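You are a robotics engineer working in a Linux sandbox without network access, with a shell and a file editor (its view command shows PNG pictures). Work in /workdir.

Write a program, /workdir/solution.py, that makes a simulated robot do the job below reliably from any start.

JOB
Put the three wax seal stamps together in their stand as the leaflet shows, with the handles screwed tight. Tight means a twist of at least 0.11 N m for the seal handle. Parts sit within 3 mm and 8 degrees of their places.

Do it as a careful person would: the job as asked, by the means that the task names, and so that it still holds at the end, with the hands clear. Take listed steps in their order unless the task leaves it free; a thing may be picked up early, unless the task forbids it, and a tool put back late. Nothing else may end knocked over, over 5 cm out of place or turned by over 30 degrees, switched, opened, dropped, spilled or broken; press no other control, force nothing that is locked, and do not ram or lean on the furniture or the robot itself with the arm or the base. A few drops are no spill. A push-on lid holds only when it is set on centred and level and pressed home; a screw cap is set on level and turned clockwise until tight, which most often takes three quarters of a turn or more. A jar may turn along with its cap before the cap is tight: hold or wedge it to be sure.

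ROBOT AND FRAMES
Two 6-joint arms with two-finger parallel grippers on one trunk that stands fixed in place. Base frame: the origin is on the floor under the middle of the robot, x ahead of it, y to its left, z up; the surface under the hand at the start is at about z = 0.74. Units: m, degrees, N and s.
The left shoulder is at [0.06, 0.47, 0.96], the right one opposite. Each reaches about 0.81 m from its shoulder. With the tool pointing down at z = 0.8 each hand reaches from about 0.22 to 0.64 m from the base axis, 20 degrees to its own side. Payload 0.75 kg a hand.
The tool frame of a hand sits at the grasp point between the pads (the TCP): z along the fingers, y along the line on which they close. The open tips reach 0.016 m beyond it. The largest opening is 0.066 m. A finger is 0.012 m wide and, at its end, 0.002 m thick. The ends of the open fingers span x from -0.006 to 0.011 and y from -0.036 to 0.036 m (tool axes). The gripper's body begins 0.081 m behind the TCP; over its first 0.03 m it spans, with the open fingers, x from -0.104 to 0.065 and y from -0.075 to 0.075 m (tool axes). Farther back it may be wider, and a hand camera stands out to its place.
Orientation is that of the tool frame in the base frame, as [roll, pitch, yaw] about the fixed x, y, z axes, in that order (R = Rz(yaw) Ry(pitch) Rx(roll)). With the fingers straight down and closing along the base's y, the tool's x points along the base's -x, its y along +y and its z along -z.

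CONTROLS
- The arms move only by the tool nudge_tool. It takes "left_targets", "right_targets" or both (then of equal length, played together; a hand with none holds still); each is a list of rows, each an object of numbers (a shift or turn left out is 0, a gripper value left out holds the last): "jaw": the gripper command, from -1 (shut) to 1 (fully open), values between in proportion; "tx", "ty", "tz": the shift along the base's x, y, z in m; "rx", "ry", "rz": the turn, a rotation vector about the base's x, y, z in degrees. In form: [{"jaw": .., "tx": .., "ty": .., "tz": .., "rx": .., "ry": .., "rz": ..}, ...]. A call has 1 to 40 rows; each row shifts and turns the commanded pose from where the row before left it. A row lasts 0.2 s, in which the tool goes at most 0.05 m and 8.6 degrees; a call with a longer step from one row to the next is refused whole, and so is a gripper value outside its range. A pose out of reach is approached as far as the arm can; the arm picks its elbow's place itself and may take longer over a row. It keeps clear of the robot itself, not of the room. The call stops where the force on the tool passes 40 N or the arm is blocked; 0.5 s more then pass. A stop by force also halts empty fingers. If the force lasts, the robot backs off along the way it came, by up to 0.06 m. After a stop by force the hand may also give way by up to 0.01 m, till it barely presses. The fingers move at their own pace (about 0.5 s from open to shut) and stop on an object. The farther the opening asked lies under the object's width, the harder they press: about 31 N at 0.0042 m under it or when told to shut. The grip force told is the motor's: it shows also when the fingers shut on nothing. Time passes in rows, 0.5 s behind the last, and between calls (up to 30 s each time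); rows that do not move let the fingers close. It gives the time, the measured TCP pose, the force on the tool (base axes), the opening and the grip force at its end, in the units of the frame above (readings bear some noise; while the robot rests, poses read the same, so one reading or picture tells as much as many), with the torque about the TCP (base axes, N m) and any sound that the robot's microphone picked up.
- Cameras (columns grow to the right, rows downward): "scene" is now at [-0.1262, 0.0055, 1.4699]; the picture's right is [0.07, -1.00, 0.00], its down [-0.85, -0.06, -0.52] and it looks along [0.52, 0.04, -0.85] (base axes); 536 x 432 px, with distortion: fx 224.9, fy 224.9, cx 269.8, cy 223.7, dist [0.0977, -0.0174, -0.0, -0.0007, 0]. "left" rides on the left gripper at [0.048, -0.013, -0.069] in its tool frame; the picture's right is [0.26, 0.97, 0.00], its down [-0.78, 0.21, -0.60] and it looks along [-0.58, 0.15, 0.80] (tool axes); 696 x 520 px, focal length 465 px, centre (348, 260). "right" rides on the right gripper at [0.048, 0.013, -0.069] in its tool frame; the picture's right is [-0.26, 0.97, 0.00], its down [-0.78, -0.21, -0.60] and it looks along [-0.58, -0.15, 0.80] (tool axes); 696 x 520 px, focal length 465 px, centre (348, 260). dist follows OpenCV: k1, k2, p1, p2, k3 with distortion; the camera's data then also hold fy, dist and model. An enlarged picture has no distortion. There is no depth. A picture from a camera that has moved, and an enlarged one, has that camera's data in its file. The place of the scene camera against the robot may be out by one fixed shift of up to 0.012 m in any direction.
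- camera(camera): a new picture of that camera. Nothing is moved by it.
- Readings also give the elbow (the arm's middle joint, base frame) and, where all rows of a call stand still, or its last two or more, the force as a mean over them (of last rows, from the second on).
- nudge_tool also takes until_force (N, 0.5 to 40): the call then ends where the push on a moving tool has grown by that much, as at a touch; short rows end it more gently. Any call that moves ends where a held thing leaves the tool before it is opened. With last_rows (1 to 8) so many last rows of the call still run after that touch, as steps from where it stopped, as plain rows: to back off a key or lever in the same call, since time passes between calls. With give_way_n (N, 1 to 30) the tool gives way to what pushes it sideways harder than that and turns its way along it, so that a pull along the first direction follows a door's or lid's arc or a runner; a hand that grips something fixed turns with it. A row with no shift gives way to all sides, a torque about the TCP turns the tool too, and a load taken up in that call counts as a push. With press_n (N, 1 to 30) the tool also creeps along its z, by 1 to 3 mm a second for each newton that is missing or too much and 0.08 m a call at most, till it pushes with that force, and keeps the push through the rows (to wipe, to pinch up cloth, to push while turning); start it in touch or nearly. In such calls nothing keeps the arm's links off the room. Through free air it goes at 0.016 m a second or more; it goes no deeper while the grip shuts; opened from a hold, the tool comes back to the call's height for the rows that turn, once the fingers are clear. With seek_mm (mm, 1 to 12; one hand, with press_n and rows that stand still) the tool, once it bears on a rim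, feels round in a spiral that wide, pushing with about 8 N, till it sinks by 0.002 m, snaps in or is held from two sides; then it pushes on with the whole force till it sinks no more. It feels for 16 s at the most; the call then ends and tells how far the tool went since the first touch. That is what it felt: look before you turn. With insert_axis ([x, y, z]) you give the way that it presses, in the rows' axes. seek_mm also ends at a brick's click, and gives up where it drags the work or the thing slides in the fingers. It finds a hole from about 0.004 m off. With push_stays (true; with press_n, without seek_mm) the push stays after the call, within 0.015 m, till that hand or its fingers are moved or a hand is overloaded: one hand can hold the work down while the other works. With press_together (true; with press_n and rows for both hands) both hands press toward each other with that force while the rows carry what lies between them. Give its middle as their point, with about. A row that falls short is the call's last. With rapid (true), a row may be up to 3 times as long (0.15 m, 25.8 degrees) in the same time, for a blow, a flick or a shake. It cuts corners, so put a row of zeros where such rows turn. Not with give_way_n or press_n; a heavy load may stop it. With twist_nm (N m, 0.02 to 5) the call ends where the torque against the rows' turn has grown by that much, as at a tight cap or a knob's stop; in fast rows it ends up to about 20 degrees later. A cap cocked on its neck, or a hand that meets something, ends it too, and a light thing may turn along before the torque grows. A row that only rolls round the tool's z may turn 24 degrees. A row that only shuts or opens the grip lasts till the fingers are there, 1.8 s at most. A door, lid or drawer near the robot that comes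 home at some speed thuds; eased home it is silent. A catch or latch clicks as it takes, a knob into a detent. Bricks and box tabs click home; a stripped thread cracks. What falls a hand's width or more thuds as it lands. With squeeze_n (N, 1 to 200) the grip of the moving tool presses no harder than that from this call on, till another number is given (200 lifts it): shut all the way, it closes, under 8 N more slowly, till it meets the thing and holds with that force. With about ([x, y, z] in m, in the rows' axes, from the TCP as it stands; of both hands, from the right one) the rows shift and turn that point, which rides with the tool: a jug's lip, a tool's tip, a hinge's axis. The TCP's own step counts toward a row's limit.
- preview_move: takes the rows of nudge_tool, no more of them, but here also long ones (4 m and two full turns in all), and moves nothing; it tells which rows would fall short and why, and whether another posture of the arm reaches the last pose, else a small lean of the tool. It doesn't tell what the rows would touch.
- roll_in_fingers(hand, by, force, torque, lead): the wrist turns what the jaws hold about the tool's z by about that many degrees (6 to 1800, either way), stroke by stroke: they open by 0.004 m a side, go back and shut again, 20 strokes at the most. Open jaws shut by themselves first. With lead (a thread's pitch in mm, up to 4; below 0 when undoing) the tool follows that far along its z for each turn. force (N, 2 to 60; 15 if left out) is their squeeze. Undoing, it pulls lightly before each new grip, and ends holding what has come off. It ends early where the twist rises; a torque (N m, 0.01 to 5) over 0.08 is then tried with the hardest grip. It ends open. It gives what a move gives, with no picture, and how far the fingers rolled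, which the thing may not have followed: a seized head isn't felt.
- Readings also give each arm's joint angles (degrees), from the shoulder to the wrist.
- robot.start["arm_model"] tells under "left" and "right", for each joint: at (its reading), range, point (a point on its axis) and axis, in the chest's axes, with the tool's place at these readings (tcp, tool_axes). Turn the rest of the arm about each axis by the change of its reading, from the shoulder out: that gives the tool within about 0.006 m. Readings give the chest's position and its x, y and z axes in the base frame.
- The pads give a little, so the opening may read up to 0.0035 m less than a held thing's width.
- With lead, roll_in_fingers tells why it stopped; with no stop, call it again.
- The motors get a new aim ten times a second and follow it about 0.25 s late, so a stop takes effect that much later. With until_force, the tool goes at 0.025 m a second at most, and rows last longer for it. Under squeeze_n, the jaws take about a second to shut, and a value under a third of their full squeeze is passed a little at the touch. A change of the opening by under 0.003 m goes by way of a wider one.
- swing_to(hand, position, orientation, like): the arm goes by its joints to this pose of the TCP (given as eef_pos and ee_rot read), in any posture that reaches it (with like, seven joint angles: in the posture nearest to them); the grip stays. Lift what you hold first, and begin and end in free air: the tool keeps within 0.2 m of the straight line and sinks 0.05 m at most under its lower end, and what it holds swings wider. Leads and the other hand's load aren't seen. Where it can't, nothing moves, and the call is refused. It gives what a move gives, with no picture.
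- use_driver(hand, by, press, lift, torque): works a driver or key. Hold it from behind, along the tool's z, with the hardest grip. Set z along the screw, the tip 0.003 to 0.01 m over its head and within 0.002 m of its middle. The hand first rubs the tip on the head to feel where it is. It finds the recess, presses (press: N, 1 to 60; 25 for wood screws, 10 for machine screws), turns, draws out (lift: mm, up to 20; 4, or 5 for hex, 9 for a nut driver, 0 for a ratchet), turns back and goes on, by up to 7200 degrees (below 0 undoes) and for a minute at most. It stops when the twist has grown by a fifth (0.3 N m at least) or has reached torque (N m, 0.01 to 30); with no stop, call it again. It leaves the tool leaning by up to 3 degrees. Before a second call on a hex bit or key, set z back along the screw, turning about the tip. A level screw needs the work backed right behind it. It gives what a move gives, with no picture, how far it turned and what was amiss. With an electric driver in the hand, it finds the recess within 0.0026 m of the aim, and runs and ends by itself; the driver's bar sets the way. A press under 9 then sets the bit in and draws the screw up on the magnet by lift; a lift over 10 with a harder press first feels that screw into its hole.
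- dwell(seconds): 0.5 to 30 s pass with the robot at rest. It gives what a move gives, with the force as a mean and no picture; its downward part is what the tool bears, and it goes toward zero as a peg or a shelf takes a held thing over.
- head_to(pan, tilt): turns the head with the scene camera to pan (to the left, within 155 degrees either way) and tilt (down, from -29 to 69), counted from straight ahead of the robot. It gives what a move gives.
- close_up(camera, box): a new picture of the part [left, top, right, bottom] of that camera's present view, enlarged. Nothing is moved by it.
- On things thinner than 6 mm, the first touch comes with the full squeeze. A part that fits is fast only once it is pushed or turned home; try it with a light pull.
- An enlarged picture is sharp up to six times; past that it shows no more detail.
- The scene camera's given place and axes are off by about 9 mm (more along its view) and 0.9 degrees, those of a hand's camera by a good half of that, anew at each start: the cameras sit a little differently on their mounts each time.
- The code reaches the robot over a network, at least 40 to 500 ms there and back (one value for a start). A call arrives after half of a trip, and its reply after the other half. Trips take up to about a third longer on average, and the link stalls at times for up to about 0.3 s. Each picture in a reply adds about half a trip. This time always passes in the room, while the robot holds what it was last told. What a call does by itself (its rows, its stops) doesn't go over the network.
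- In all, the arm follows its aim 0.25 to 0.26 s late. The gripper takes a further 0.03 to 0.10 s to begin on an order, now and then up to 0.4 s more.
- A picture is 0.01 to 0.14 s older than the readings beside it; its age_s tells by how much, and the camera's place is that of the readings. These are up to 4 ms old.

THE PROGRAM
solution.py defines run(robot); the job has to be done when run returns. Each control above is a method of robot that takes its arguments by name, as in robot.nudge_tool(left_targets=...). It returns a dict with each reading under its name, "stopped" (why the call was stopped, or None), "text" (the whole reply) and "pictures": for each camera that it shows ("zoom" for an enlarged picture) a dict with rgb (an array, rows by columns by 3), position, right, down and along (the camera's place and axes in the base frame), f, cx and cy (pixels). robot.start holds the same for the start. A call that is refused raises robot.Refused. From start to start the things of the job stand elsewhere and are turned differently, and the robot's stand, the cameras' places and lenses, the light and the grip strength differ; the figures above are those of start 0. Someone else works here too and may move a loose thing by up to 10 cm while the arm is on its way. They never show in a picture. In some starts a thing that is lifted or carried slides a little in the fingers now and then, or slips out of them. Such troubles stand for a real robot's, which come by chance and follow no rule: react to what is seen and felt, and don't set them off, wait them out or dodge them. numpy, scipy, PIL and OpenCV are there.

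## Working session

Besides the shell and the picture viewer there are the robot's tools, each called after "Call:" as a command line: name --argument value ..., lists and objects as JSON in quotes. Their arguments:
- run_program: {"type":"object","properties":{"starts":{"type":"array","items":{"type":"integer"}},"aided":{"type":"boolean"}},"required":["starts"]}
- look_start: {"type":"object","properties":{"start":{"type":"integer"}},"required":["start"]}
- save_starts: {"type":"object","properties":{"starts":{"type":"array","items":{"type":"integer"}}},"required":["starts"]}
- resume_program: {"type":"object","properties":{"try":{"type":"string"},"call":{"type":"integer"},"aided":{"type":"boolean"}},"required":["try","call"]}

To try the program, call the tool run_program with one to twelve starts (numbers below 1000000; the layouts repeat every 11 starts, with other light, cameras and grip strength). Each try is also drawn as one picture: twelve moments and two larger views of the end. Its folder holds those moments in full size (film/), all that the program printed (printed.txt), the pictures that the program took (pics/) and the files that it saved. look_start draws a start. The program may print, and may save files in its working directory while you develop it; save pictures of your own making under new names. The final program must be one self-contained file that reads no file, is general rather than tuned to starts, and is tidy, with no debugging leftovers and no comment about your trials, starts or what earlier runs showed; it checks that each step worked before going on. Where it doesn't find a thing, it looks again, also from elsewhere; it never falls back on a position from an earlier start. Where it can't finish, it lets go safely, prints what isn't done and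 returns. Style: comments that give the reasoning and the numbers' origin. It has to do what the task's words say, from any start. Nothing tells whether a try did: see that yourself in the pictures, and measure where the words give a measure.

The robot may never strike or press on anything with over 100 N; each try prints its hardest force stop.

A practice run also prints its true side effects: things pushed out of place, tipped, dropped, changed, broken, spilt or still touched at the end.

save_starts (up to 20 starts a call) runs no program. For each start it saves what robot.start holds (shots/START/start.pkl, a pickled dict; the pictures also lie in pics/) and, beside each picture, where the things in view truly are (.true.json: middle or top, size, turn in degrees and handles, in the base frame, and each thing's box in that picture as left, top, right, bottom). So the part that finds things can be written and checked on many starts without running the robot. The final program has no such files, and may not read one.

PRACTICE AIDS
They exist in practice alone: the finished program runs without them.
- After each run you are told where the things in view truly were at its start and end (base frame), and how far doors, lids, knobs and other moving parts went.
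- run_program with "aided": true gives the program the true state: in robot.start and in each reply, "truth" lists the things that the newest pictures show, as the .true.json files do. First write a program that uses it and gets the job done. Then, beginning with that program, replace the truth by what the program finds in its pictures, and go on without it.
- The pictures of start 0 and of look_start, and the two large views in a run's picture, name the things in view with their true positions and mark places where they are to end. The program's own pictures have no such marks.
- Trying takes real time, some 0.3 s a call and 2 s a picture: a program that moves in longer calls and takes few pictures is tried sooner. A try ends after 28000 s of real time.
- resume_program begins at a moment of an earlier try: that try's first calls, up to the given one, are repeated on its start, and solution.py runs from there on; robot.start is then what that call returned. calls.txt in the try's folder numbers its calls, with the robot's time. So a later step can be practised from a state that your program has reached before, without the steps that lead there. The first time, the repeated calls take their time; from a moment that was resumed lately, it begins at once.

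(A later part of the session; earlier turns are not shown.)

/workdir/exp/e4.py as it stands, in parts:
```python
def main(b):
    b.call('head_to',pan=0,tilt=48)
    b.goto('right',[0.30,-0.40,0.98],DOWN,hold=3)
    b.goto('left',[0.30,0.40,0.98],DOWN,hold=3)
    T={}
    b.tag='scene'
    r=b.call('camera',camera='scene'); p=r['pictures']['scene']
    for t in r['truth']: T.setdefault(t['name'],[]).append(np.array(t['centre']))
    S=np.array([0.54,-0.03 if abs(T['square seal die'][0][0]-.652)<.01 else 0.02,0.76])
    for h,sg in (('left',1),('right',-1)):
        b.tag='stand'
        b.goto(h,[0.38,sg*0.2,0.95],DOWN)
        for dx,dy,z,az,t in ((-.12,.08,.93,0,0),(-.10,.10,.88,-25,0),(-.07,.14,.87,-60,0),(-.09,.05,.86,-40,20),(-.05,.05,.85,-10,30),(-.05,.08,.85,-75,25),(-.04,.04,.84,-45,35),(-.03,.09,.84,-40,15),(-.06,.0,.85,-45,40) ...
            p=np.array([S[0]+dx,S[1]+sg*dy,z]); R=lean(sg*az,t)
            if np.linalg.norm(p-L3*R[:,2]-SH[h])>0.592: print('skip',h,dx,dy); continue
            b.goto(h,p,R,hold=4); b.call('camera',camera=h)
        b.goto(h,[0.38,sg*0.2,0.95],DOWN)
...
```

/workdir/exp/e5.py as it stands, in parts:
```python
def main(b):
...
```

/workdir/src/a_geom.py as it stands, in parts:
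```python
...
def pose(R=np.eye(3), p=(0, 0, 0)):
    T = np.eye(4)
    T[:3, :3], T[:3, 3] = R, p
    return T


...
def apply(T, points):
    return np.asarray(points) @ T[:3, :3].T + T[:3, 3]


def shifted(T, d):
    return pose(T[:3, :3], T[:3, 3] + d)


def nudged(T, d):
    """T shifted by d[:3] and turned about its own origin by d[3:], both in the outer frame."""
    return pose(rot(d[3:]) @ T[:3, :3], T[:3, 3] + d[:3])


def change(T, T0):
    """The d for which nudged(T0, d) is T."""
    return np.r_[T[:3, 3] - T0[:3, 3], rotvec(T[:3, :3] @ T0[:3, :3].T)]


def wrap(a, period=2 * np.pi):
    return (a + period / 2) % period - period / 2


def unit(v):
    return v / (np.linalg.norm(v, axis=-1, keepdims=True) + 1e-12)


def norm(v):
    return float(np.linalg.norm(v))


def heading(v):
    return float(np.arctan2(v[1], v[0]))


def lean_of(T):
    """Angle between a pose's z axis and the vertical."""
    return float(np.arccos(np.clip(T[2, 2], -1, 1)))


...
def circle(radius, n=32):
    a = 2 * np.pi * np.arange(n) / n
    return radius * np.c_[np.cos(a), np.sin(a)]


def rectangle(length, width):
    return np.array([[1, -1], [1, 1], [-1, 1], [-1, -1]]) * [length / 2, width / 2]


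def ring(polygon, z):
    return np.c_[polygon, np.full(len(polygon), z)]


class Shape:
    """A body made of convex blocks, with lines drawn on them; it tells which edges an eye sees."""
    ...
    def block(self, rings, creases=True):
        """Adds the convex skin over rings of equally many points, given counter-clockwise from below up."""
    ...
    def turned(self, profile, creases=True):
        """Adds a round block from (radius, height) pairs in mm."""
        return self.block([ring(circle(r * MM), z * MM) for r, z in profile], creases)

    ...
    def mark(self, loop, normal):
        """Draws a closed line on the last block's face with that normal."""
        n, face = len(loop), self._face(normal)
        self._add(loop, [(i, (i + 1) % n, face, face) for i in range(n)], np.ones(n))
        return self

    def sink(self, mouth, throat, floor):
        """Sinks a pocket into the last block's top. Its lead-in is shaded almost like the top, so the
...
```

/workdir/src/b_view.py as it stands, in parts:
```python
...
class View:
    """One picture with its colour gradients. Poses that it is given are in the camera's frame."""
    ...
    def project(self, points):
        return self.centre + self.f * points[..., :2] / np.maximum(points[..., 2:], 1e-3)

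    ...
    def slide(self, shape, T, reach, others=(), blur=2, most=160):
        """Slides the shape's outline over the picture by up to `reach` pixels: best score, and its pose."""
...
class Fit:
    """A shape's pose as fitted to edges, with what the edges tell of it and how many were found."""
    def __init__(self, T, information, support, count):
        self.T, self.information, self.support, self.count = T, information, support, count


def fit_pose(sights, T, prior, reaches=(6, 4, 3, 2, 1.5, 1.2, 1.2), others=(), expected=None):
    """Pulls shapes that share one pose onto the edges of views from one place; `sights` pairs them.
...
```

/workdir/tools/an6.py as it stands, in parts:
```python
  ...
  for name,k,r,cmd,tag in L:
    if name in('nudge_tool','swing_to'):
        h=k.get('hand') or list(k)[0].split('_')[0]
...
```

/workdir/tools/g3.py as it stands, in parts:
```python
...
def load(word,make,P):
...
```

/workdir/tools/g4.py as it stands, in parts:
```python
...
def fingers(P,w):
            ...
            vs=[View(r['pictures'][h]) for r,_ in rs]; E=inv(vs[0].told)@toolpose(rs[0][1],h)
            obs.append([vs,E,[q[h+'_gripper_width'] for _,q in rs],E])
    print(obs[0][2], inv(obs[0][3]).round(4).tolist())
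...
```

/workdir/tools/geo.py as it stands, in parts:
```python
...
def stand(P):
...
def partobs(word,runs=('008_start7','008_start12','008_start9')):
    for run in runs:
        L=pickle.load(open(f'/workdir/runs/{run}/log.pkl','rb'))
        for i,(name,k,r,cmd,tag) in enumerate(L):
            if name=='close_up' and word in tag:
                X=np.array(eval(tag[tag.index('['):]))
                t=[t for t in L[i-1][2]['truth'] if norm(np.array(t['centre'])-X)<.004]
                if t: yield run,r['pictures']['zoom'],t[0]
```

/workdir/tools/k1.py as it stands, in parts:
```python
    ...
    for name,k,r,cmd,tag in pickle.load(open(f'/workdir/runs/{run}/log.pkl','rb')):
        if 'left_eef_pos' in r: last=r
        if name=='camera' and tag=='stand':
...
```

```bash
cd /workdir
cat > src/c_things.py <<'E'


# ---------------------------------------------------------------- the things of the job
# Sizes are in mm, measured in enlarged pictures. Each thing's frame stands in the middle of its
# underside, z up its axis. The stand's x points away from its label, that is, away from the robot.

def hexagon(across_flats):
    return circle(across_flats / np.sqrt(3), 6) @ rz(np.pi / 2)[:2, :2].T


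def grown(polygon, by):
    side = unit(np.roll(polygon, -1, 0) - polygon)
    after = np.c_[side[:, 1], -side[:, 0]]
    before = np.roll(after, 1, 0)
    return polygon + by * (after + before) / (1 + np.sum(after * before, 1))[:, None]


# The leaflet's three stamps, from left to right: the die's outline, the turn that repeats this
# outline, the pocket's place along the stand, and the handle's colour.
STAMPS = {
    "square": (rectangle(24, 24) * MM, 90 * DEG, 60 * MM, "red"),
    "hexagonal": (hexagon(25.6) * MM, 60 * DEG, 0.0, "teal"),
    "oblong": (rectangle(19, 34) * MM, 180 * DEG, -60 * MM, "yellow"),
}
TABLE = 0.74
BOARD_SIZE = np.array([200, 530, 9]) * MM
STAND_SIZE = np.array([64, 196, 22]) * MM
POCKET_FLOOR = 16 * MM
BOSS, STUD = 21 * MM, 42 * MM       # heights on a die: where the collar comes to rest, and the stud's tip
COLLAR, HANDLE = 13 * MM, 72 * MM   # their lengths
HANDLE_PROFILE = [(8.75, 0), (8.75, 10.5), (7.3, 20), (13.75, 42), (13.75, 63), (13.2, 65), (8.4, 69.5), (4.6, 72)]


def stand_shape():
    # The rounded top edges show 0.9 mm below the top. A pocket is 0.6 mm wider all round than its
    # die, and has a lead-in of 1.6 mm.
    shape = Shape().block([ring(rectangle(*STAND_SIZE[:2]), z * MM) for z in (0, 21.1)])
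    for outline, _, y, _ in STAMPS.values():
        wall = grown(outline, 0.6 * MM) + [0, y]
        shape.sink(ring(grown(wall, 1.6 * MM), 21.9 * MM), ring(wall, 20.3 * MM), ring(wall, POCKET_FLOOR))
    label = np.array([[-32.2, y, z] for y, z in ((40.1, 7.8), (-40.1, 7.8), (-40.1, 19), (40.1, 19))])
    return shape.mark(label * MM, np.array([-1, 0, 0]))


def die_shape(outline):
    return (Shape().block([ring(outline, z * MM) for z in (0.2, 11.8)])
            .turned([(8, 11.8), (8, 20.9)]).turned([(4, 20.9), (4, 40.3), (3.1, 42)]))


def collar_shape():
    hole = circle(4.5 * MM)
    return Shape().turned([(9, 0), (9, 13)]).mark(ring(hole, COLLAR), UP).mark(ring(hole, 0), -UP)


def handle_shape():
    return Shape().turned(HANDLE_PROFILE[:3]).turned(HANDLE_PROFILE[2:], creases=False)


FINGERTIP = 16.8 * MM


def finger_shape(opening):
    """Both fingers in the tool frame, as far back as the hand's camera sees them."""
    shape = Shape()
    for side in (1, -1):
        rings = []
        for z, (x0, x1), (y0, y1) in ((-25 * MM, (-16.6, 16.4), (4.06, 20.4)), (FINGERTIP, (-1.7, 8.3), (0, 1.6))):
            corners = np.array([(x1, y0), (x1, y1), (x0, y1), (x0, y0)]) * MM + [0, opening / 2]
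            rings.append(ring((corners * [1, side])[::side], z))
        shape.block(rings)
    real = (shape.points[shape.edges[:, :2], 2] > 0).any(1)   # the cut at the back is no edge
    shape.edges, shape.crease, shape.owner, shape.mouth = (
        a[real] for a in (shape.edges, shape.crease, shape.owner, shape.mouth))
    return shape


SHAPES = {"stand": stand_shape(), "collar": collar_shape(), "handle": handle_shape(),
          "board": Shape().block([ring(rectangle(*BOARD_SIZE[:2]), z) for z in (0, BOARD_SIZE[2])]),
          **{name: die_shape(stamp[0]) for name, stamp in STAMPS.items()}}
E
cat > src/d_belief.py <<'E'


# ---------------------------------------------------------------- what is known, and how well

def covariance(shift, turn, axes=np.eye(3), about=np.zeros(3)):
    """Of a pose that may be off by so much along and round those axes, which meet at `about` from its origin."""
    A = np.zeros((6, 6))
    A[:3, :3] = axes * np.broadcast_to(shift, 3)
    A[3:, 3:] = axes * np.broadcast_to(turn, 3)
    A[:3, 3:] = np.cross(about, A[3:, 3:].T).T
    return A @ A.T


class Belief:
    """A Kalman filter over named vectors and poses: the robot's own errors and the things' places.

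    Every sighting ties a camera to a thing, so the arms get calibrated while they work.
    """

    def __init__(self):
        self.value, self.rows, self.P = {}, {}, np.zeros((0, 0))

    def put(self, key, value, doubt):
        """Sets an unknown and its covariance, forgetting what was known of it."""
        if key not in self.rows:
            self.rows[key] = slice(len(self.P), len(self.P) + len(doubt))
            self.P = np.pad(self.P, (0, len(doubt)))
        self.value[key] = np.array(value, float)
        self.P[self.rows[key]] = self.P[:, self.rows[key]] = 0
        self.loosen(key, doubt)

    def loosen(self, key, doubt):
        self.P[self.rows[key], self.rows[key]] += doubt

    def fade(self, key, keep, doubt):
        """Lets a passing error decay towards zero and be replaced by a new one."""
        self.value[key] = keep * self.value[key]
        self.P[self.rows[key]] *= keep
        self.P[:, self.rows[key]] *= keep
        self.loosen(key, (1 - keep ** 2) * doubt)

    @staticmethod
    def _moved(value, d):
        return nudged(value, d) if value.ndim == 2 else value + d

    def expect(self, relation):
        """For a function from the values to a pose: that pose, its Jacobian and its covariance."""
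        asked = _Asked(self.value)
        T = relation(asked)
        J = np.zeros((6, len(self.P)))
        for key in asked.keys:
            rows = self.rows[key]
            for row, d in enumerate(1e-5 * np.eye(rows.stop - rows.start), rows.start):
                J[:, row] = change(relation({**self.value, key: self._moved(self.value[key], d)}), T) / 1e-5
        return T, J, J @ self.P @ J.T + covariance(0.03 * MM, 0.02 * DEG)

    def learn(self, relation, fit):
        """Takes in a fit that was made with the relation's expectation as its prior."""
        _, J, S = self.expect(relation)
        prior = np.linalg.inv(S)
        gain = self.P @ J.T @ prior
        for _ in range(2):   # twice, as the first errors are too large to be linear
            step = gain @ change(fit.T, relation(self.value))
            self.value = {key: self._moved(value, step[self.rows[key]]) for key, value in self.value.items()}
        self.P -= gain @ (S - np.linalg.inv(prior + fit.information)) @ gain.T
        self.P = (self.P + self.P.T) / 2


class _Asked:
    """Notes which values a relation depends on."""

    def __init__(self, values):
        self.values, self.keys = values, set()

    def __getitem__(self, key):
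        self.keys.add(key)
        return self.values[key]
E
cat > src/e_arm.py <<'E'


# ---------------------------------------------------------------- the arms
# Link lengths and joint ranges are those of robot.start["arm_model"]. The joints are counted here as
# azimuth, shoulder, elbow, and the wrist's roll, pitch and roll.

UPPER_ARM, FOREARM, WRIST_TO_TCP = np.hypot(0.3, 0.06), 0.3, 0.1997
CRANK = np.arctan2(0.06, 0.3)
DOWN = np.diag([-1.0, 1.0, -1.0])
OPENING = 66 * MM


def forward(shoulder, q):
    R = rz(q[0])
    wrist = shoulder + R @ (ry(q[1] + CRANK)[:, 2] * UPPER_ARM + ry(q[1] + q[2])[:, 2] * FOREARM)
    R = R @ ry(q[1] + q[2]) @ rz(q[3]) @ ry(q[4]) @ rz(q[5])
    return pose(R, wrist + R[:, 2] * WRIST_TO_TCP)


def inverse(shoulder, T):
    """Joint angles for a tool pose; for one out of reach, those of the stretched arm."""
    wrist = T[:3, 3] - WRIST_TO_TCP * T[:3, 2] - shoulder
    d = min(norm(wrist), UPPER_ARM + FOREARM - 1e-6)
    polar = np.arctan2(np.hypot(*wrist[:2]), wrist[2])
    upper = polar - np.arccos((UPPER_ARM ** 2 + d ** 2 - FOREARM ** 2) / (2 * UPPER_ARM * d))
    fore = polar + np.arccos((FOREARM ** 2 + d ** 2 - UPPER_ARM ** 2) / (2 * FOREARM * d))
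    M = (rz(heading(wrist)) @ ry(fore)).T @ T[:3, :3]
    return np.array([heading(wrist), upper - CRANK, fore - upper + CRANK, np.arctan2(M[1, 2], M[0, 2]),
                     np.arccos(np.clip(M[2, 2], -1, 1)), np.arctan2(M[2, 1], -M[2, 0])])


def leaning(azimuth, lean):
    """Tool axes with the fingers closing level and pointing down and, by `lean`, towards that azimuth."""
    return rz(azimuth) @ ry(-lean) @ DOWN


def line(A, B, step, turn):
    """Poses from A (left out) to B, at most `step` and `turn` apart."""
    d = change(B, A)
    n = int(max(norm(d[:3]) / step, norm(d[3:]) / turn)) + 1
    return [nudged(A, d * k / n) for k in range(1, n + 1)]


class Halted(Exception):
    """A move was cut short: by force, or because the held thing left the fingers."""


class Link:
    """The robot's controls, and its newest readings."""

    def __init__(self, robot):
        self.robot, self.reading = robot, robot.start

    def call(self, name, **arguments):
        reply = getattr(self.robot, name)(**arguments)
        if "left_eef_pos" in reply:
            self.reading = reply
        return reply


class Arm:
    """Moves the true tool, which lies off the read one, against the joints' friction."""

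    # A joint is a spring (N m per radian, from the force readings) with dry friction: it moves only
    # once its aim leads it by the angles of `leads`, and rests wherever the lead lies between them.
    STIFFNESS = np.array([1.6, 2.2, 2.8, 0.7, 0.8, 0.4]) / DEG
    OFFSET = np.diag(np.array([1.0, 1.5, 1.5, 2.5, 2.5, 2.0]) * DEG) ** 2       # between motor and link
    WANDER = np.diag(np.array([0.04, 0.05, 0.08, 0.15, 0.15, 0.15]) * DEG) ** 2  # its part that goes with posture

    def __init__(self, link, belief, name):
        self.link, self.belief, self.name = link, belief, name
        self.sign = 1 if name == "left" else -1
        self.shoulder = (np.round(link.reading["chest position"], 3)
                         + link.robot.start["arm_model"][name]["point"][1])
        self.aim, self.jaw, self.load = None, 1.0, None
        self.extra_lead = np.zeros((2, 6))
        self.last_seen = self.q
        belief.put((name, "offset"), np.zeros(6), self.OFFSET)
        belief.put((name, "wander"), np.zeros(6), self.WANDER)

    def reading(self, what):
        return self.link.reading[f"{self.name}_{what}"]

    @property
    def q(self):
        R = Rotation.from_euler("xyz", self.reading("ee_rot"), degrees=True).as_matrix()
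        return inverse(self.shoulder, pose(R, self.reading("eef_pos")))

    @property
    def width(self):
        return self.reading("gripper_width")

    def error(self, values=None):
        values = values or self.belief.value
        return values[self.name, "offset"] + values[self.name, "wander"]

    @property
    def tool(self):
        """Where the tool truly is, as far as is known."""
        return forward(self.shoulder, self.q + self.error())

    def jacobian(self, q):
        T = forward(self.shoulder, q)
        return np.array([change(forward(self.shoulder, q + d), T) for d in 1e-5 * np.eye(6)]).T / 1e-5

    def leads(self, q):
        """How far the aim has to lead each joint that is to move backwards, and forwards."""
        out = UPPER_ARM * np.sin(q[1] + CRANK) + FOREARM * np.sin(q[1] + q[2]) - 0.5   # loads the shoulder
        return self.extra_lead + DEG * np.array([[-0.18, -2.8 - 5.4 * out, -0.87, -0.2, -0.3, -0.22],
                                                 [0.18, -0.33 - 1.5 * out, 0.08, 0.2, 0.18, 0.22]])

    def swing(self, T):
        """Goes to a read pose through free air. Rows are steps from the aim, and only this sets it outright."""
        angles = Rotation.from_matrix(T[:3, :3]).as_euler("xyz", degrees=True).round(1)
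        place = T[:3, 3].round(4)
        self.link.call("swing_to", hand=self.name, position=place.tolist(), orientation=angles.tolist())
        self.aim = pose(Rotation.from_euler("xyz", angles, degrees=True).as_matrix(), place)

    def send(self, aims, rest=0, **options):
        """Sends the aim through these poses, a row for each unless they lie too far apart."""
        rows = []
        for goal in aims:
            for T in line(self.aim, goal, 0.048, 8.4 * DEG):
                d = change(T, self.aim)
                d = np.r_[d[:3].round(4), (d[3:] / DEG).round(2)]   # as the robot rounds them
                self.aim = nudged(self.aim, np.r_[d[:3], d[3:] * DEG])
                rows.append(dict(zip(("tx", "ty", "tz", "rx", "ry", "rz"), d.tolist()), jaw=self.jaw))
        rows += [{"jaw": self.jaw}] * rest
        for first in range(0, len(rows), 40):
            reply = self.link.call("nudge_tool", **{f"{self.name}_targets": rows[first:first + 40]}, **options)
            if reply["stopped"]:
                self.aim = forward(self.shoulder, self.q)
                raise Halted(reply["stopped"])

    def drive(self, goals, force=None, rest=2, **options):
        """Takes the joints through these readings; with `force` they end up pushing the TCP that hard."""
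        q = self.q
        back, ahead = self.leads(q)
        taut = np.clip((inverse(self.shoulder, self.aim) - q - back) / (ahead - back), 0, 1)
        push = np.zeros(6) if force is None else self.jacobian(goals[-1])[:3].T @ force / self.STIFFNESS
        aims, run = [], np.zeros(6)
        for k, goal in enumerate(goals):
            step = goal - q
            run = np.where(step * run < 0, step, run + step)
            now = np.clip(taut + step / (0.1 * DEG), 0, 1)
            if k == 0:   # takes up the slack first, or the joints with little friction would run ahead
                aims.append(q + back + (0.15 * taut + 0.85 * now) * (ahead - back))
            q, taut = goal, now
            back, ahead = self.leads(q)
            aims.append(q + back + taut * (ahead - back))
        if force is not None:
            aims += [aims[-1] + push * k / 4 for k in range(1, 5)]
        self.send([forward(self.shoulder, a) for a in aims], rest, **options)
        return q - self.q, run

    def follow(self, poses, **options):
        return self.drive([inverse(self.shoulder, T) - self.error() for T in poses], **options)

    def go(self, *corners, step=0.035, turn=7 * DEG, rest=3):
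        """Moves through free air in straight lines, and learns from how far the joints fell short."""
        poses = [self.tool]
        for T in corners:
            poses += line(poses[-1], T, step, turn)
        short, run = self.follow(poses[1:], rest=rest)
        for joint in np.flatnonzero((np.abs(run) > 1 * DEG) & (np.abs(short) < 0.8 * DEG)):
            self.extra_lead[int(run[joint] > 0), joint] += 0.15 * short[joint]

    def trim(self, point, goal, within):
        """Brings a point of the tool over a goal. The azimuth and the wrist's pitch do it, since they
        have the least friction; the tool tilts by a third of a degree for each millimetre."""
        for _ in range(4):
            tool = self.tool
            miss = (goal - apply(tool, point))[:2]
            if norm(miss) < within:
                break
            J = self.jacobian(self.q)
            J = (J[:3] + np.cross(J[3:].T, tool[:3, :3] @ point).T)[:2]
            step = np.zeros(6)
            step[[0, 4]] = np.linalg.solve(J[:, [0, 4]], miss)
            step[np.linalg.norm(J, axis=0) * np.abs(step) < within / 2] = 0
            self.drive([self.q + step.clip(-2 * DEG, 2 * DEG)], rest=1)
        return norm((goal - apply(self.tool, point))[:2])

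    def open(self, width):
        self.jaw = float(np.clip(2 * width / OPENING - 1, -1, 1))
        self.send([], 2)

    def shut(self, squeeze):
        self.jaw = -1.0
        self.send([], 2, squeeze_n=squeeze)
E
```

```text
(no output)
```

```bash
cd /workdir; cat > src/f_world.py <<'E'


# ---------------------------------------------------------------- things and sightings

class Thing:
    """Something whose pose is believed relative to its base: the table, another thing, or an arm."""

    def __init__(self, belief, kind, colour=None):
        self.belief, self.kind, self.colour = belief, kind, colour
        self.shape, self.base = SHAPES[kind], None

    def __str__(self):
        return {"handle": f"{self.colour} handle"}.get(self.kind, f"{self.kind} die" if self.kind in STAMPS else self.kind)

    def put(self, base, T, doubt):
        self.base = base
        self.belief.put(self, T, doubt)

    @property
    def local(self):
        return self.belief.value[self]

    def pose(self, values=None):
        values = values or self.belief.value
        if self.base is None:
            return shifted(values[self], UP * values["table"])
        return self.base.pose(values) @ values[self]


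class Shot:
    """The pictures that one camera took from one place."""

    def __init__(self, views, camera, arm=None):
        self.views, self.camera, self.arm = views, camera, arm


class World:
    """The robot's cameras and what they have shown."""

    def __init__(self, robot):
        self.link, self.belief, self.things = Link(robot), Belief(), []
        self.arms = [Arm(self.link, self.belief, name) for name in ("left", "right")]
        self.belief.put("table", [TABLE], np.array([[(3 * MM) ** 2]]))
        self.belief.put("scene", np.eye(4), covariance(8 * MM, 0.7 * DEG))
        for arm in self.arms:
            told = View(robot.start["pictures"][arm.name]).told
            arm.told_mount = inv(forward(arm.shoulder, arm.q)) @ told
            self.belief.put((arm.name, "mount"), arm.told_mount, covariance(5 * MM, 0.4 * DEG))

    def add(self, kind, colour=None):
        self.things.append(Thing(self.belief, kind, colour))
        return self.things[-1]

    def picture(self, camera, box=None):
        if box is None:
            return View(self.link.call("camera", camera=camera)["pictures"][camera])
        return View(self.link.call("close_up", camera=camera, box=[int(b) for b in box])["pictures"]["zoom"])

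    def find_mount(self, arm):
        """Finds where the hand's camera truly sits, from its view of the fingers at two openings."""
        sights = []
        for width in (50 * MM, 14 * MM):
            arm.open(width)
            sights.append((self.picture(arm.name), finger_shape(arm.width)))

        def relation(values):
            return inv(values[arm.name, "mount"])

        T, _, S = self.belief.expect(relation)
        view, shape = sights[0]
        found = max((view.slide(shape, shifted(T, UP * depth * MM), 90, blur=6) for depth in range(-12, 13, 4)),
                    key=lambda found: found[0])[1]
        fit = fit_pose(sights, pose(T[:3, :3], found[:3, 3]), np.linalg.inv(S), (16, 12, 8, 6, 4, 3, 2, 1.5, 1.5),
                       expected=T)
        if fit.support > 0.4:
            self.belief.learn(relation, fit)
        return fit.support > 0.4

    def shoot(self, arm):
        """A picture from a hand's camera."""
        view = self.picture(arm.name)
        q = inverse(arm.shoulder, view.told @ inv(arm.told_mount))
        # The arm's error is taken to change once its joints have gone some 20 degrees, or 5 at the shoulder.
        gone = norm((q - arm.last_seen) / np.array([10, 10, 20, 40, 20, 40]) / DEG)
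        self.belief.fade((arm.name, "wander"), np.exp(-0.03 - gone), arm.WANDER)
        arm.last_seen = q
        return Shot([view], lambda v: forward(arm.shoulder, q + arm.error(v)) @ v[arm.name, "mount"], arm)

    def relation(self, shot, thing):
        if shot.arm is not None and thing.base is shot.arm:
            return lambda values: inv(values[shot.arm.name, "mount"]) @ values[thing]
        return lambda values: inv(shot.camera(values)) @ thing.pose(values)

    def in_front(self, shot, thing):
        """The shapes that may hide some of the thing, with their poses in the camera's frame."""
        values, view = self.belief.value, shot.views[0]
        pixels = view.project(apply(self.relation(shot, thing)(values), thing.shape.points))
        low, high = pixels.min(0), pixels.max(0)
        others = []
        for other in self.things:
            if other is not thing and other.kind != "board":
                T = self.relation(shot, other)(values)
                points = apply(T, other.shape.points)
                pixels = view.project(points)
                if points[:, 2].max() > 0 and (pixels.max(0) > low).all() and (pixels.min(0) < high).all():
                    others.append((other.shape, T))
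        if shot.arm is not None:
            others.append((finger_mask(shot.arm.width), inv(values[shot.arm.name, "mount"])))
        return others

    def fit(self, shot, thing, tries=16):
        """Fits the thing to the shot, searching as widely as its place is in doubt. Nothing is learned yet."""
        T, _, S = self.belief.expect(self.relation(shot, thing))
        view, others, prior = shot.views[-1], self.in_front(shot, thing), np.linalg.inv(S)
        points = view.outline(thing.shape, T, others, spacing=8)[0]
        if len(points) < 6:
            return Fit(T, np.zeros((6, 6)), 0.0, 0)
        middle = points.mean(0)
        H = view.jacobian(np.array([middle, middle]), np.eye(2), T[:3, 3])
        doubt = np.sqrt(np.linalg.eigvalsh(H @ S @ H.T)[-1])   # in pixels
        starts = [T]
        if doubt > 2:
            # Poses are drawn that differ in all but their place in the picture, which the slide finds.
            gain = S @ H.T @ np.linalg.inv(H @ S @ H.T + 0.01 * np.eye(2))
            draws = np.random.default_rng(0).standard_normal((tries, 6)) @ np.linalg.cholesky(S).T
            found = []
            for d in np.vstack([np.zeros(6), draws]):
                d = d - gain @ H @ d
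                score, slid = view.slide(thing.shape, nudged(T, d), 3.5 * doubt + 3, others, blur=3)
                on_thing = apply(inv(T), middle)
                shift = view.project(apply(slid, on_thing)) - view.project(middle)
                found.append((score, nudged(T, d + gain @ shift), slid, on_thing))
            for _, start, slid, on_thing in sorted(found, key=lambda f: -f[0])[:3]:
                here = apply(start, on_thing)
                starts.append(shifted(start, unit(apply(slid, on_thing)) * norm(here) - here))
        sights = [(v, thing.shape) for v in shot.views]
        fits = [fit_pose(sights, start, prior, others=others, expected=T) for start in starts]
        for fit in fits:
            fit.surprise = float(change(fit.T, T) @ prior @ change(fit.T, T))
        return max(fits, key=lambda fit: fit.support - 0.002 * fit.surprise)

    def see(self, shot, thing, least=0.3):
        """Learns from the shot where the thing is; False if it doesn't show it where it may be."""
        fit = self.fit(shot, thing)
        if fit.support < least or fit.count < 25:
            return False
        self.belief.learn(self.relation(shot, thing), fit)
        return True
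E
python3 - <<'E'
s=open('/workdir/src/c_things.py').read()
s=s.replace('''SHAPES = {''','''def box(x, y, z):
    return [ring(np.array([(x[1], y[0]), (x[1], y[1]), (x[0], y[1]), (x[0], y[0])]), level) for level in z]


def finger_mask(opening):
    """Both fingers at full length and a little too large, to keep their edges out of other things' fits."""
    shape = Shape()
    for side in (1, -1):
        for sections in (((-25, -18, 18, 3.3, 21.5), (17.6, -2.5, 9.1, -0.5, 2.4)),
                         ((-60, -30, 30, 4, 34), (-25, -18, 18, 3.3, 21.5))):
            shape.block([box(np.array([x0, x1]) * MM, np.sort(side * (np.array([y0, y1]) * MM + opening / 2)), [z * MM])[0]
                         for z, x0, x1, y0, y1 in sections])
    return shape


SHAPES = {''')
open('/workdir/src/c_things.py','w').write(s)
s=open('/workdir/src/e_arm.py').read()
s=s.replace('''    @property
    def tool(self):
        """Where the tool truly is, as far as is known."""
        return forward(self.shoulder, self.q + self.error())
''','''    def pose(self, values=None):
        """Where the tool truly is, as far as is known."""
        return forward(self.shoulder, self.q + self.error(values))
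''').replace("self.tool","self.pose()")
open('/workdir/src/e_arm.py','w').write(s)
s=open('/workdir/src/b_view.py').read()
s=s.replace("self.T, self.information, self.support, self.count = T, information, support, count","self.T, self.information, self.support, self.count = T, information, support, count\n        self.surprise = 0.0   # squared distance from the expected pose, in standard deviations")
open('/workdir/src/b_view.py','w').write(s)
E
cat > exp/hook.py <<'E'


# ======== dev hooks
import pickle, time, traceback
np.set_printoptions(suppress=True,linewidth=200,precision=2)
U=np.r_[[1e3]*3,[1/DEG]*3]
LOG=[]; NP=[0]; NC=[0]; OUT=open('dbg.txt','w')
def say(*a): print('[%d]'%NC[0],*a,file=OUT,flush=True)
_call=Link.call
def call(self,name,**k):
    r=_call(self,name,**k); NC[0]+=1
    if 'truth' in r: self.truth=r['truth']
    LOG.append((name,k,{a:b for a,b in r.items() if a!='pictures'}))
    if r.get('stopped'): say('STOP',r['stopped'])
    for l in r['text'].split('\n'):
        if any(w in l.lower() for w in('sound','heard','click','thud','crack')): say('TEXT',l)
    return r
Link.call=call
def overlay(view,items,others=()):
    im=(255*(view.rgb/255.)**.7).astype(np.uint8)
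    for (sh,T),col in zip(items,((0,255,0),(255,0,255),(0,200,255))):
        for u,v in view.outline(sh,T,others,spacing=4)[1].round().astype(int): im[v:v+1,u:u+2]=col
    return im
_fit=World.fit
def fit(self,shot,thing,*a,**k):
    T,_,S=self.belief.expect(self.relation(shot,thing)); t=time.time()
    f=_fit(self,shot,thing,*a,**k); NP[0]+=1
    C=shot.camera(self.belief.value)
    say('fit#%d'%NP[0],thing,'sup %.2f n %d surprise %.1f'%(f.support,f.count,f.surprise),'d',(change(C@f.T,C@T)*U).round(1),'%.1fs'%(time.time()-t))
    cv2.imwrite('fit%03d.jpg'%NP[0],overlay(shot.views[-1],[(thing.shape,f.T),(thing.shape,T)][:1],self.in_front(shot,thing))[...,::-1])
    return f
World.fit=fit
NAMES={'square seal die':'square','hexagonal seal die':'hexagonal','oblong seal die':'oblong','seal collar':'collar','seal handle':'handle','seal stand':'stand'}
def truth(w,kind=None,near=None):
    ts=[t for t in getattr(w.link,'truth',w.link.robot.start.get('truth',[])) if NAMES.get(t['name'])==kind or kind is None]
    if near is not None: ts=sorted(ts,key=lambda t:norm(np.array(t['centre'])-near))[:1]
    return ts
def tell(w,near,r=.06):
    say('  truth',[(NAMES.get(t['name']),t['centre'],t.get('yaw'),t.get('tilt')) for t in truth(w) if norm((np.array(t['centre'])-near)[:2])<r and t['name'] in NAMES])
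def run(robot):
    try: main(robot)
    except Exception: say(traceback.format_exc()); print(traceback.format_exc()[-600:])
    finally: pickle.dump(LOG,open('log.pkl','wb'))
E
python3 -c "
import json
for t in json.load(open('/workdir/shots/1/pics/000_scene.true.json' if 0 else __import__('glob').glob('/workdir/shots/1/pics/*scene.true.json')[0]))[:3]: print(t)"
```

```text
Traceback (most recent call last):
  File "<string>", line 3, in <module>
    for t in json.load(open('/workdir/shots/1/pics/000_scene.true.json' if 0 else __import__('glob').glob('/workdir/shots/1/pics/*scene.true.json')[0]))[:3]: print(t)
             ~~~~~~~~~~~~~~~~~~~~~~~~~~~~~~~~~~~~~~~~~~~~~~~~~~~~~~~~~~~~~~~~~~~~~~~~~~~~~~~~~~~~~~~~~~~~~~~~~~~~~~~~~~~~~~~~~~~~~~~~~~~~~~~~~~~~~~~~~~~^^^^
KeyError: slice(None, 3, None)
```

```bash
cd /workdir; python3 -c "
import pickle
st=pickle.load(open('shots/1/start.pkl','rb')); print(st.keys())
L=pickle.load(open('runs/009_start1/log.pkl','rb'))
for t in L[0][2]['truth'][:3]: print(t)
print([t['name'] for t in L[0][2]['truth']])"
```

```text
dict_keys(['stopped', 'text', 'time', 'left_eef_pos', 'left_ee_rot', 'left_wrist_force', 'left_torque', 'left_gripper_width', 'left_grip_force', 'left_joint angles', 'left_elbow', 'right_eef_pos', 'right_ee_rot', 'right_wrist_force', 'right_torque', 'right_gripper_width', 'right_grip_force', 'right_joint angles', 'right_elbow', 'chest position', 'chest axes', 'head pan, tilt', 'pictures', 'arm_model'])
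{'name': 'square seal die', 'centre': [0.374, -0.067, 0.761], 'size': [0.024, 0.024, 0.042], 'yaw': -110.0, 'tilt': 0, 'foot_top_z': [0.74, 0.782]}
{'name': 'seal collar', 'centre': [0.667, 0.317, 0.746], 'size': [0.018, 0.018, 0.013], 'yaw': -123.0, 'tilt': 0, 'foot_top_z': [0.74, 0.753]}
{'name': 'hexagonal seal die', 'centre': [0.602, 0.198, 0.77], 'size': [0.03, 0.026, 0.042], 'yaw': 109.0, 'tilt': 0, 'foot_top_z': [0.749, 0.791]}
['square seal die', 'seal collar', 'hexagonal seal die', 'seal collar', 'oblong seal die', 'seal collar', 'seal handle', 'seal handle', 'seal handle', 'seal stand', 'seal project board']
```

```bash
cd /workdir; cat > exp/e6.py <<'E'
PAD=np.array([3,0,11])*MM
def tool_at(point,az,lean):
    R=leaning(az,lean); return pose(R,np.array(point)-R@PAD)
def from_truth(w,kind,near,colour=None):
    t=truth(w,kind,near)[0]; th=w.add(kind,colour)
    th.put(None,pose(rz((t['yaw']+90)*DEG),np.r_[t['centre'][:2],t['foot_top_z'][0]-TABLE]),covariance([.002,.002,.0003],np.array([.3,.3,3])*DEG))
    return th
def setup(robot):
    w=World(robot)
    for a in w.arms: a.swing(pose(DOWN,(.3,a.sign*.4,.98)))
    return w
def hold(w,a,th,height):
    T=inv(a.pose())@th.pose(); g=apply(T,[0,0,height]); axis=T[:3,2].copy(); axis[1]=0; axis=unit(axis)
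    T=pose(rot(np.cross(T[:3,2],axis))@T[:3,:3],g*[1,0,1]-axis*height)
    axes=np.array([np.cross([0,1,0],axis),[0,1,0],axis]).T
    th.put(a,T,covariance(np.array([1.5,.4,1.5])*MM,np.array([1,4,3])*DEG,axes,axis*height))
def pick(w,a,th,height,az,lean,width):
    G=lambda:tool_at(apply(th.pose(),[0,0,height]),az,lean)
    a.open(width)
    high=G(); high[2,3]=.93
    a.go(high,shifted(G(),UP*.03))
    w.see(w.shoot(a),th); tell(w,th.pose()[:3,3])
    a.go(G(),step=.008)
    say('at grasp miss',(change(G(),a.pose())*U).round(1))
    w.see(w.shoot(a),th)
    a.shut(20); say('width',a.width,a.reading('grip_force'))
    hold(w,a,th,height)
    a.go(shifted(a.pose(),UP*.04),step=.01); say('width',a.width,a.reading('grip_force'))
    w.see(w.shoot(a),th); tell(w,th.pose()[:3,3]); say('believed',(th.pose()[:3,3]*1e3).round(1),'tilt',lean_of(th.pose())/DEG)
    up=a.pose(); up[2,3]=.93; a.go(up)
def goal_for(a,th,seat,az,period):
    G=seat@inv(th.local); spin=wrap(az-heading(-G[:3,0]))
    if period: spin=round(spin/period)*period
    return seat@pose(rz(spin))@inv(th.local)
def place(w,a,th,base,seat,entry,az,period,force=2):
    S=lambda:base.pose()@seat
    G=lambda:goal_for(a,th,S(),az,period)
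    high=G(); high[2,3]=max(.93,high[2,3]+entry+.03)
    a.go(high,shifted(G(),UP*(entry+.012)))
    s=w.shoot(a); w.see(s,th); w.see(s,w.stand)
    if base is not w.stand: w.see(s,base)
    say('believed',(th.pose()[:3,3]*1e3).round(1),'seat',(S()[:3,3]*1e3).round(1)); tell(w,S()[:3,3],.03)
    a.go(shifted(G(),UP*(entry+.004)),step=.004)
    say('before trim',(change(G(),a.pose())*U).round(1))
    say('trim',a.trim(th.local[:3,3],S()[:3,3],.0004)*1e3,(change(G(),a.pose())*U).round(1))
    s=w.shoot(a); w.see(s,th); w.see(s,w.stand)
    say('trim',a.trim(th.local[:3,3],S()[:3,3],.0004)*1e3,(change(G(),a.pose())*U).round(1)); tell(w,S()[:3,3],.03)
    T=a.pose(); gap=th.pose()[2,3]-S()[2,3]
    a.follow(line(T,shifted(T,-UP*gap),.003,1),force=-UP*force)
    say('down: part-seat',((th.pose()[:3,3]-S()[:3,3])*1e3).round(1),a.reading('wrist_force'))
    s=w.shoot(a); tell(w,S()[:3,3],.03); cv2.imwrite('down%d.jpg'%NC[0],overlay(s.views[0],[(th.shape,w.relation(s,th)(w.belief.value))])[...,::-1])
def release(w,a,th,base,seat,width):
    a.drive([a.q],rest=0); a.open(width)
    th.put(base,inv(base.pose())@th.pose(),covariance(.0006,np.array([.5,.5,2])*DEG)); th.local[:3,3]=seat[:3,3]; th.local[:3,:3]=rz(heading(th.local[:3,0]))
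    a.go(shifted(a.pose(),UP*.03),step=.008)
    s=w.shoot(a); w.see(s,w.stand); w.see(s,th); tell(w,th.pose()[:3,3],.03); say('rel',(change(th.local,seat)*U).round(1))
    up=a.pose(); up[2,3]=.93; a.go(up)
def main(robot):
    w=setup(robot); a=w.arms[0]
    say('mount',w.find_mount(a),(change(w.belief.value['left','mount'],a.told_mount)*U).round(1))
    w.stand=from_truth(w,'stand',np.array([.54,0,.76]))
    die=from_truth(w,'square',np.zeros(3)); collar=from_truth(w,'collar',np.array([.478,.22,.75])); handle=from_truth(w,'handle',np.array([.373,.188,.77]),'x')
    a.open(.05)
    S=w.stand.pose()[:3,3]
    a.go(pose(DOWN,(.38,.2,.95)))
    for dx,dy,z,az,t in ((-.10,.08,.93,-20,5),(-.06,.07,.87,-75,25),(-.05,.04,.85,-5,35)):
        a.go(pose(leaning(az*DEG,t*DEG),S*[1,1,0]+[dx,dy,z])); w.see(w.shoot(a),w.stand)
        say('offset',(a.error()/DEG).round(2))
    up=a.pose(); up[2,3]=.93; a.go(up)
    lean=35*DEG; az=-39*DEG
    pick(w,a,die,.032,-59*DEG,lean,.034)
    seat=pose(p=(0,.06,POCKET_FLOOR)); place(w,a,die,w.stand,seat,.006,az,90*DEG); release(w,a,die,w.stand,seat,.022)
    pick(w,a,collar,.0103,-31*DEG,lean,.036)
    seat=pose(p=(0,0,BOSS)); place(w,a,collar,die,seat,STUD-BOSS,az,0); release(w,a,collar,die,seat,.028)
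    pick(w,a,handle,.05,-42*DEG,lean,.046)
    seat=pose(p=(0,0,BOSS+COLLAR)); place(w,a,handle,die,seat,.008,az+30*DEG,0)
    pickle.dump((w.belief.value[('left','offset')],),open('x.pkl','wb'))
E
cat > mk.sh <<'E'
#!/bin/bash
cat src/*.py exp/hook.py "$@" > solution.py
E
chmod +x mk.sh; ./mk.sh exp/e6.py; python3 -c "import solution"
```

```text
(no output)
```

Call:
run_program --starts '[1]' --aided true

```text
start 1: the program ran to its end; ended at 7 s after 6 calls; force stops 0; side effects: none; picture: runs/010_start1/film.png
truly, at the start (base frame, m): square seal die middle [0.374, -0.067, 0.761], turned -110.0 degrees; seal collar middle [0.667, 0.317, 0.746], turned -123.0 degrees; hexagonal seal die middle [0.602, 0.198, 0.77], turned 109.0 degrees; seal collar middle [0.478, 0.22, 0.755], turned 77.0 degrees; oblong seal die middle [0.365, 0.316, 0.761], turned 23.0 degrees; seal collar middle [0.622, -0.273, 0.746], turned 40.0 degrees; seal handle middle [0.598, -0.212, 0.785], turned -34.0 degrees; seal handle middle [0.373, 0.188, 0.776], turned -17.0 degrees; seal handle middle [0.52, -0.136, 0.785], turned 78.0 degrees; seal stand middle [0.54, 0.02, 0.76], turned -90.0 degrees; seal project board middle [0.515, 0.02, 0.748], turned -90.0 degrees
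truly, at the end (base frame, m): square seal die middle [0.374, -0.067, 0.761], turned -110.0 degrees; hexagonal seal die middle [0.602, 0.198, 0.77], turned 109.0 degrees; oblong seal die middle [0.365, 0.316, 0.761], turned 23.0 degrees; seal collar middle [0.622, -0.273, 0.746], turned 40.0 degrees; seal handle middle [0.598, -0.212, 0.785], turned -34.0 degrees; seal handle middle [0.373, 0.188, 0.776], turned -17.0 degrees; seal handle middle [0.52, -0.136, 0.785], turned 78.0 degrees
^^^^^^^^^^^^^^^^^^^^^^^^^^^^^^^^^^^^^^^^^^^^^^^^^^^^^^^^^^
                key=lambda found: found[0])[1]
                ^^^^^^^^^^^^^^^^^^^^^^^^^^^
  File "solution.py", line 820, in <genexpr>
    found = max((view.slide(shape, shifted(T, UP * depth * MM), 90, blur=6) for depth in range(-12, 13, 4)),
                 ~~~~~~~~~~^^^^^^^^^^^^^^^^^^^^^^^^^^^^^^^^^^^^^^^^^^^^^^^^
  File "solution.py", line 326, in slide
    reach = int(min(reach, PAD // 2))
                ~~~^^^^^^^^^^^^^^^^^
ValueError: The truth value of an array with more than one element is ambiguous. Use a.any() or a.all()
```

```bash
cd /workdir; cat runs/010_start1/dbg.txt | cut -c1-220
```

```text
[6] Traceback (most recent call last):
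  File "solution.py", line 938, in run
    try: main(robot)
         ~~~~^^^^^^^
  File "solution.py", line 1000, in main
    say('mount',w.find_mount(a),(change(w.belief.value['left','mount'],a.told_mount)*U).round(1))
                ~~~~~~~~~~~~^^^
  File "solution.py", line 820, in find_mount
    found = max((view.slide(shape, shifted(T, UP * depth * MM), 90, blur=6) for depth in range(-12, 13, 4)),
            ~~~^^^^^^^^^^^^^^^^^^^^^^^^^^^^^^^^^^^^^^^^^^^^^^^^^^^^^^^^^^^^^^^^^^^^^^^^^^^^^^^^^^^^^^^^^^^^^
                key=lambda found: found[0])[1]
                ^^^^^^^^^^^^^^^^^^^^^^^^^^^
  File "solution.py", line 820, in <genexpr>
    found = max((view.slide(shape, shifted(T, UP * depth * MM), 90, blur=6) for depth in range(-12, 13, 4)),
                 ~~~~~~~~~~^^^^^^^^^^^^^^^^^^^^^^^^^^^^^^^^^^^^^^^^^^^^^^^^
  File "solution.py", line 326, in slide
    reach = int(min(reach, PAD // 2))
                ~~~^^^^^^^^^^^^^^^^^
ValueError: The truth value of an array with more than one element is ambiguous. Use a.any() or a.all()
```

```bash
cd /workdir; sed -i 's/\bPAD\b/BORDER/g' src/b_view.py; sed -i 's/^BORDER = 240/BORDER = 240  # pixels round the edge maps, for outlines that slide out of the picture/' src/b_view.py; sed -i "s/print(traceback.format_exc()\[-600:\])/print('EXC')/" exp/hook.py; ./mk.sh exp/e6.py
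```

```text
(no output)
```

Call:
run_program --starts '[1]' --aided true

```text
start 1: the program ran to its end; ended at 7 s after 6 calls; force stops 0; side effects: none; picture: runs/011_start1/film.png
truly, at the start (base frame, m): square seal die middle [0.374, -0.067, 0.761], turned -110.0 degrees; seal collar middle [0.667, 0.317, 0.746], turned -123.0 degrees; hexagonal seal die middle [0.602, 0.198, 0.77], turned 109.0 degrees; seal collar middle [0.478, 0.22, 0.755], turned 77.0 degrees; oblong seal die middle [0.365, 0.316, 0.761], turned 23.0 degrees; seal collar middle [0.622, -0.273, 0.746], turned 40.0 degrees; seal handle middle [0.598, -0.212, 0.785], turned -34.0 degrees; seal handle middle [0.373, 0.188, 0.776], turned -17.0 degrees; seal handle middle [0.52, -0.136, 0.785], turned 78.0 degrees; seal stand middle [0.54, 0.02, 0.76], turned -90.0 degrees; seal project board middle [0.515, 0.02, 0.748], turned -90.0 degrees
truly, at the end (base frame, m): square seal die middle [0.374, -0.067, 0.761], turned -110.0 degrees; hexagonal seal die middle [0.602, 0.198, 0.77], turned 109.0 degrees; oblong seal die middle [0.365, 0.316, 0.761], turned 23.0 degrees; seal collar middle [0.622, -0.273, 0.746], turned 40.0 degrees; seal handle middle [0.598, -0.212, 0.785], turned -34.0 degrees; seal handle middle [0.373, 0.188, 0.776], turned -17.0 degrees; seal handle middle [0.52, -0.136, 0.785], turned 78.0 degrees
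EXC
```

```bash
cd /workdir; cat runs/011_start1/dbg.txt | cut -c1-220
```

```text
[6] mount True [-9.2 -0.8  8.8 -0.3 -0.1  0.1]
[6] Traceback (most recent call last):
  File "solution.py", line 938, in run
    try: main(robot)
         ~~~~^^^^^^^
  File "solution.py", line 1001, in main
    w.stand=from_truth(w,'stand',np.array([.54,0,.76]))
            ~~~~~~~~~~^^^^^^^^^^^^^^^^^^^^^^^^^^^^^^^^^
  File "solution.py", line 945, in from_truth
    t=truth(w,kind,near)[0]; th=w.add(kind,colour)
      ~~~~~~~~~~~~~~~~~~^^^
IndexError: list index out of range
```

```bash
cd /workdir; sed -i "s/    t=truth(w,kind,near)\[0\]; th=w.add(kind,colour)/    t=min((t for t in w.link.robot.start['truth'] if NAMES.get(t['name'])==kind),key=lambda t:norm(t['centre']-near)); th=w.add(kind,colour)/" exp/e6.py; ./mk.sh exp/e6.py
```

```text
(no output)
```

Call:
run_program --starts '[1]' --aided true

```text
start 1: the program ran to its end; ended at 74 s after 43 calls; force stops 0; side effects: none; picture: runs/012_start1/film.png
truly, at the start (base frame, m): square seal die middle [0.374, -0.067, 0.761], turned -110.0 degrees; seal collar middle [0.667, 0.317, 0.746], turned -123.0 degrees; hexagonal seal die middle [0.602, 0.198, 0.77], turned 109.0 degrees; seal collar middle [0.478, 0.22, 0.755], turned 77.0 degrees; oblong seal die middle [0.365, 0.316, 0.761], turned 23.0 degrees; seal collar middle [0.622, -0.273, 0.746], turned 40.0 degrees; seal handle middle [0.598, -0.212, 0.785], turned -34.0 degrees; seal handle middle [0.373, 0.188, 0.776], turned -17.0 degrees; seal handle middle [0.52, -0.136, 0.785], turned 78.0 degrees; seal stand middle [0.54, 0.02, 0.76], turned -90.0 degrees; seal project board middle [0.515, 0.02, 0.748], turned -90.0 degrees
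truly, at the end (base frame, m): square seal die middle [0.538, 0.079, 0.786], turned -90.0 degrees; hexagonal seal die middle [0.601, 0.196, 0.77], turned 109.0 degrees; seal collar middle [0.483, 0.21, 0.757], turned 134.0 degrees; oblong seal die middle [0.365, 0.316, 0.761], turned 23.0 degrees; seal collar middle [0.622, -0.273, 0.746], turned 40.0 degrees; seal handle middle [0.598, -0.214, 0.785], turned -34.0 degrees; seal handle middle [0.373, 0.188, 0.776], turned -17.0 degrees; seal handle middle [0.52, -0.138, 0.785], turned 78.0 degrees; seal project board middle [0.515, 0.018, 0.748], turned -90.0 degrees; seal stand middle [0.539, 0.018, 0.76], turned -90.0 degrees; wax seal leaflet middle [0.786, 0.017, 0.873], turned -80.0 degrees
EXC
```

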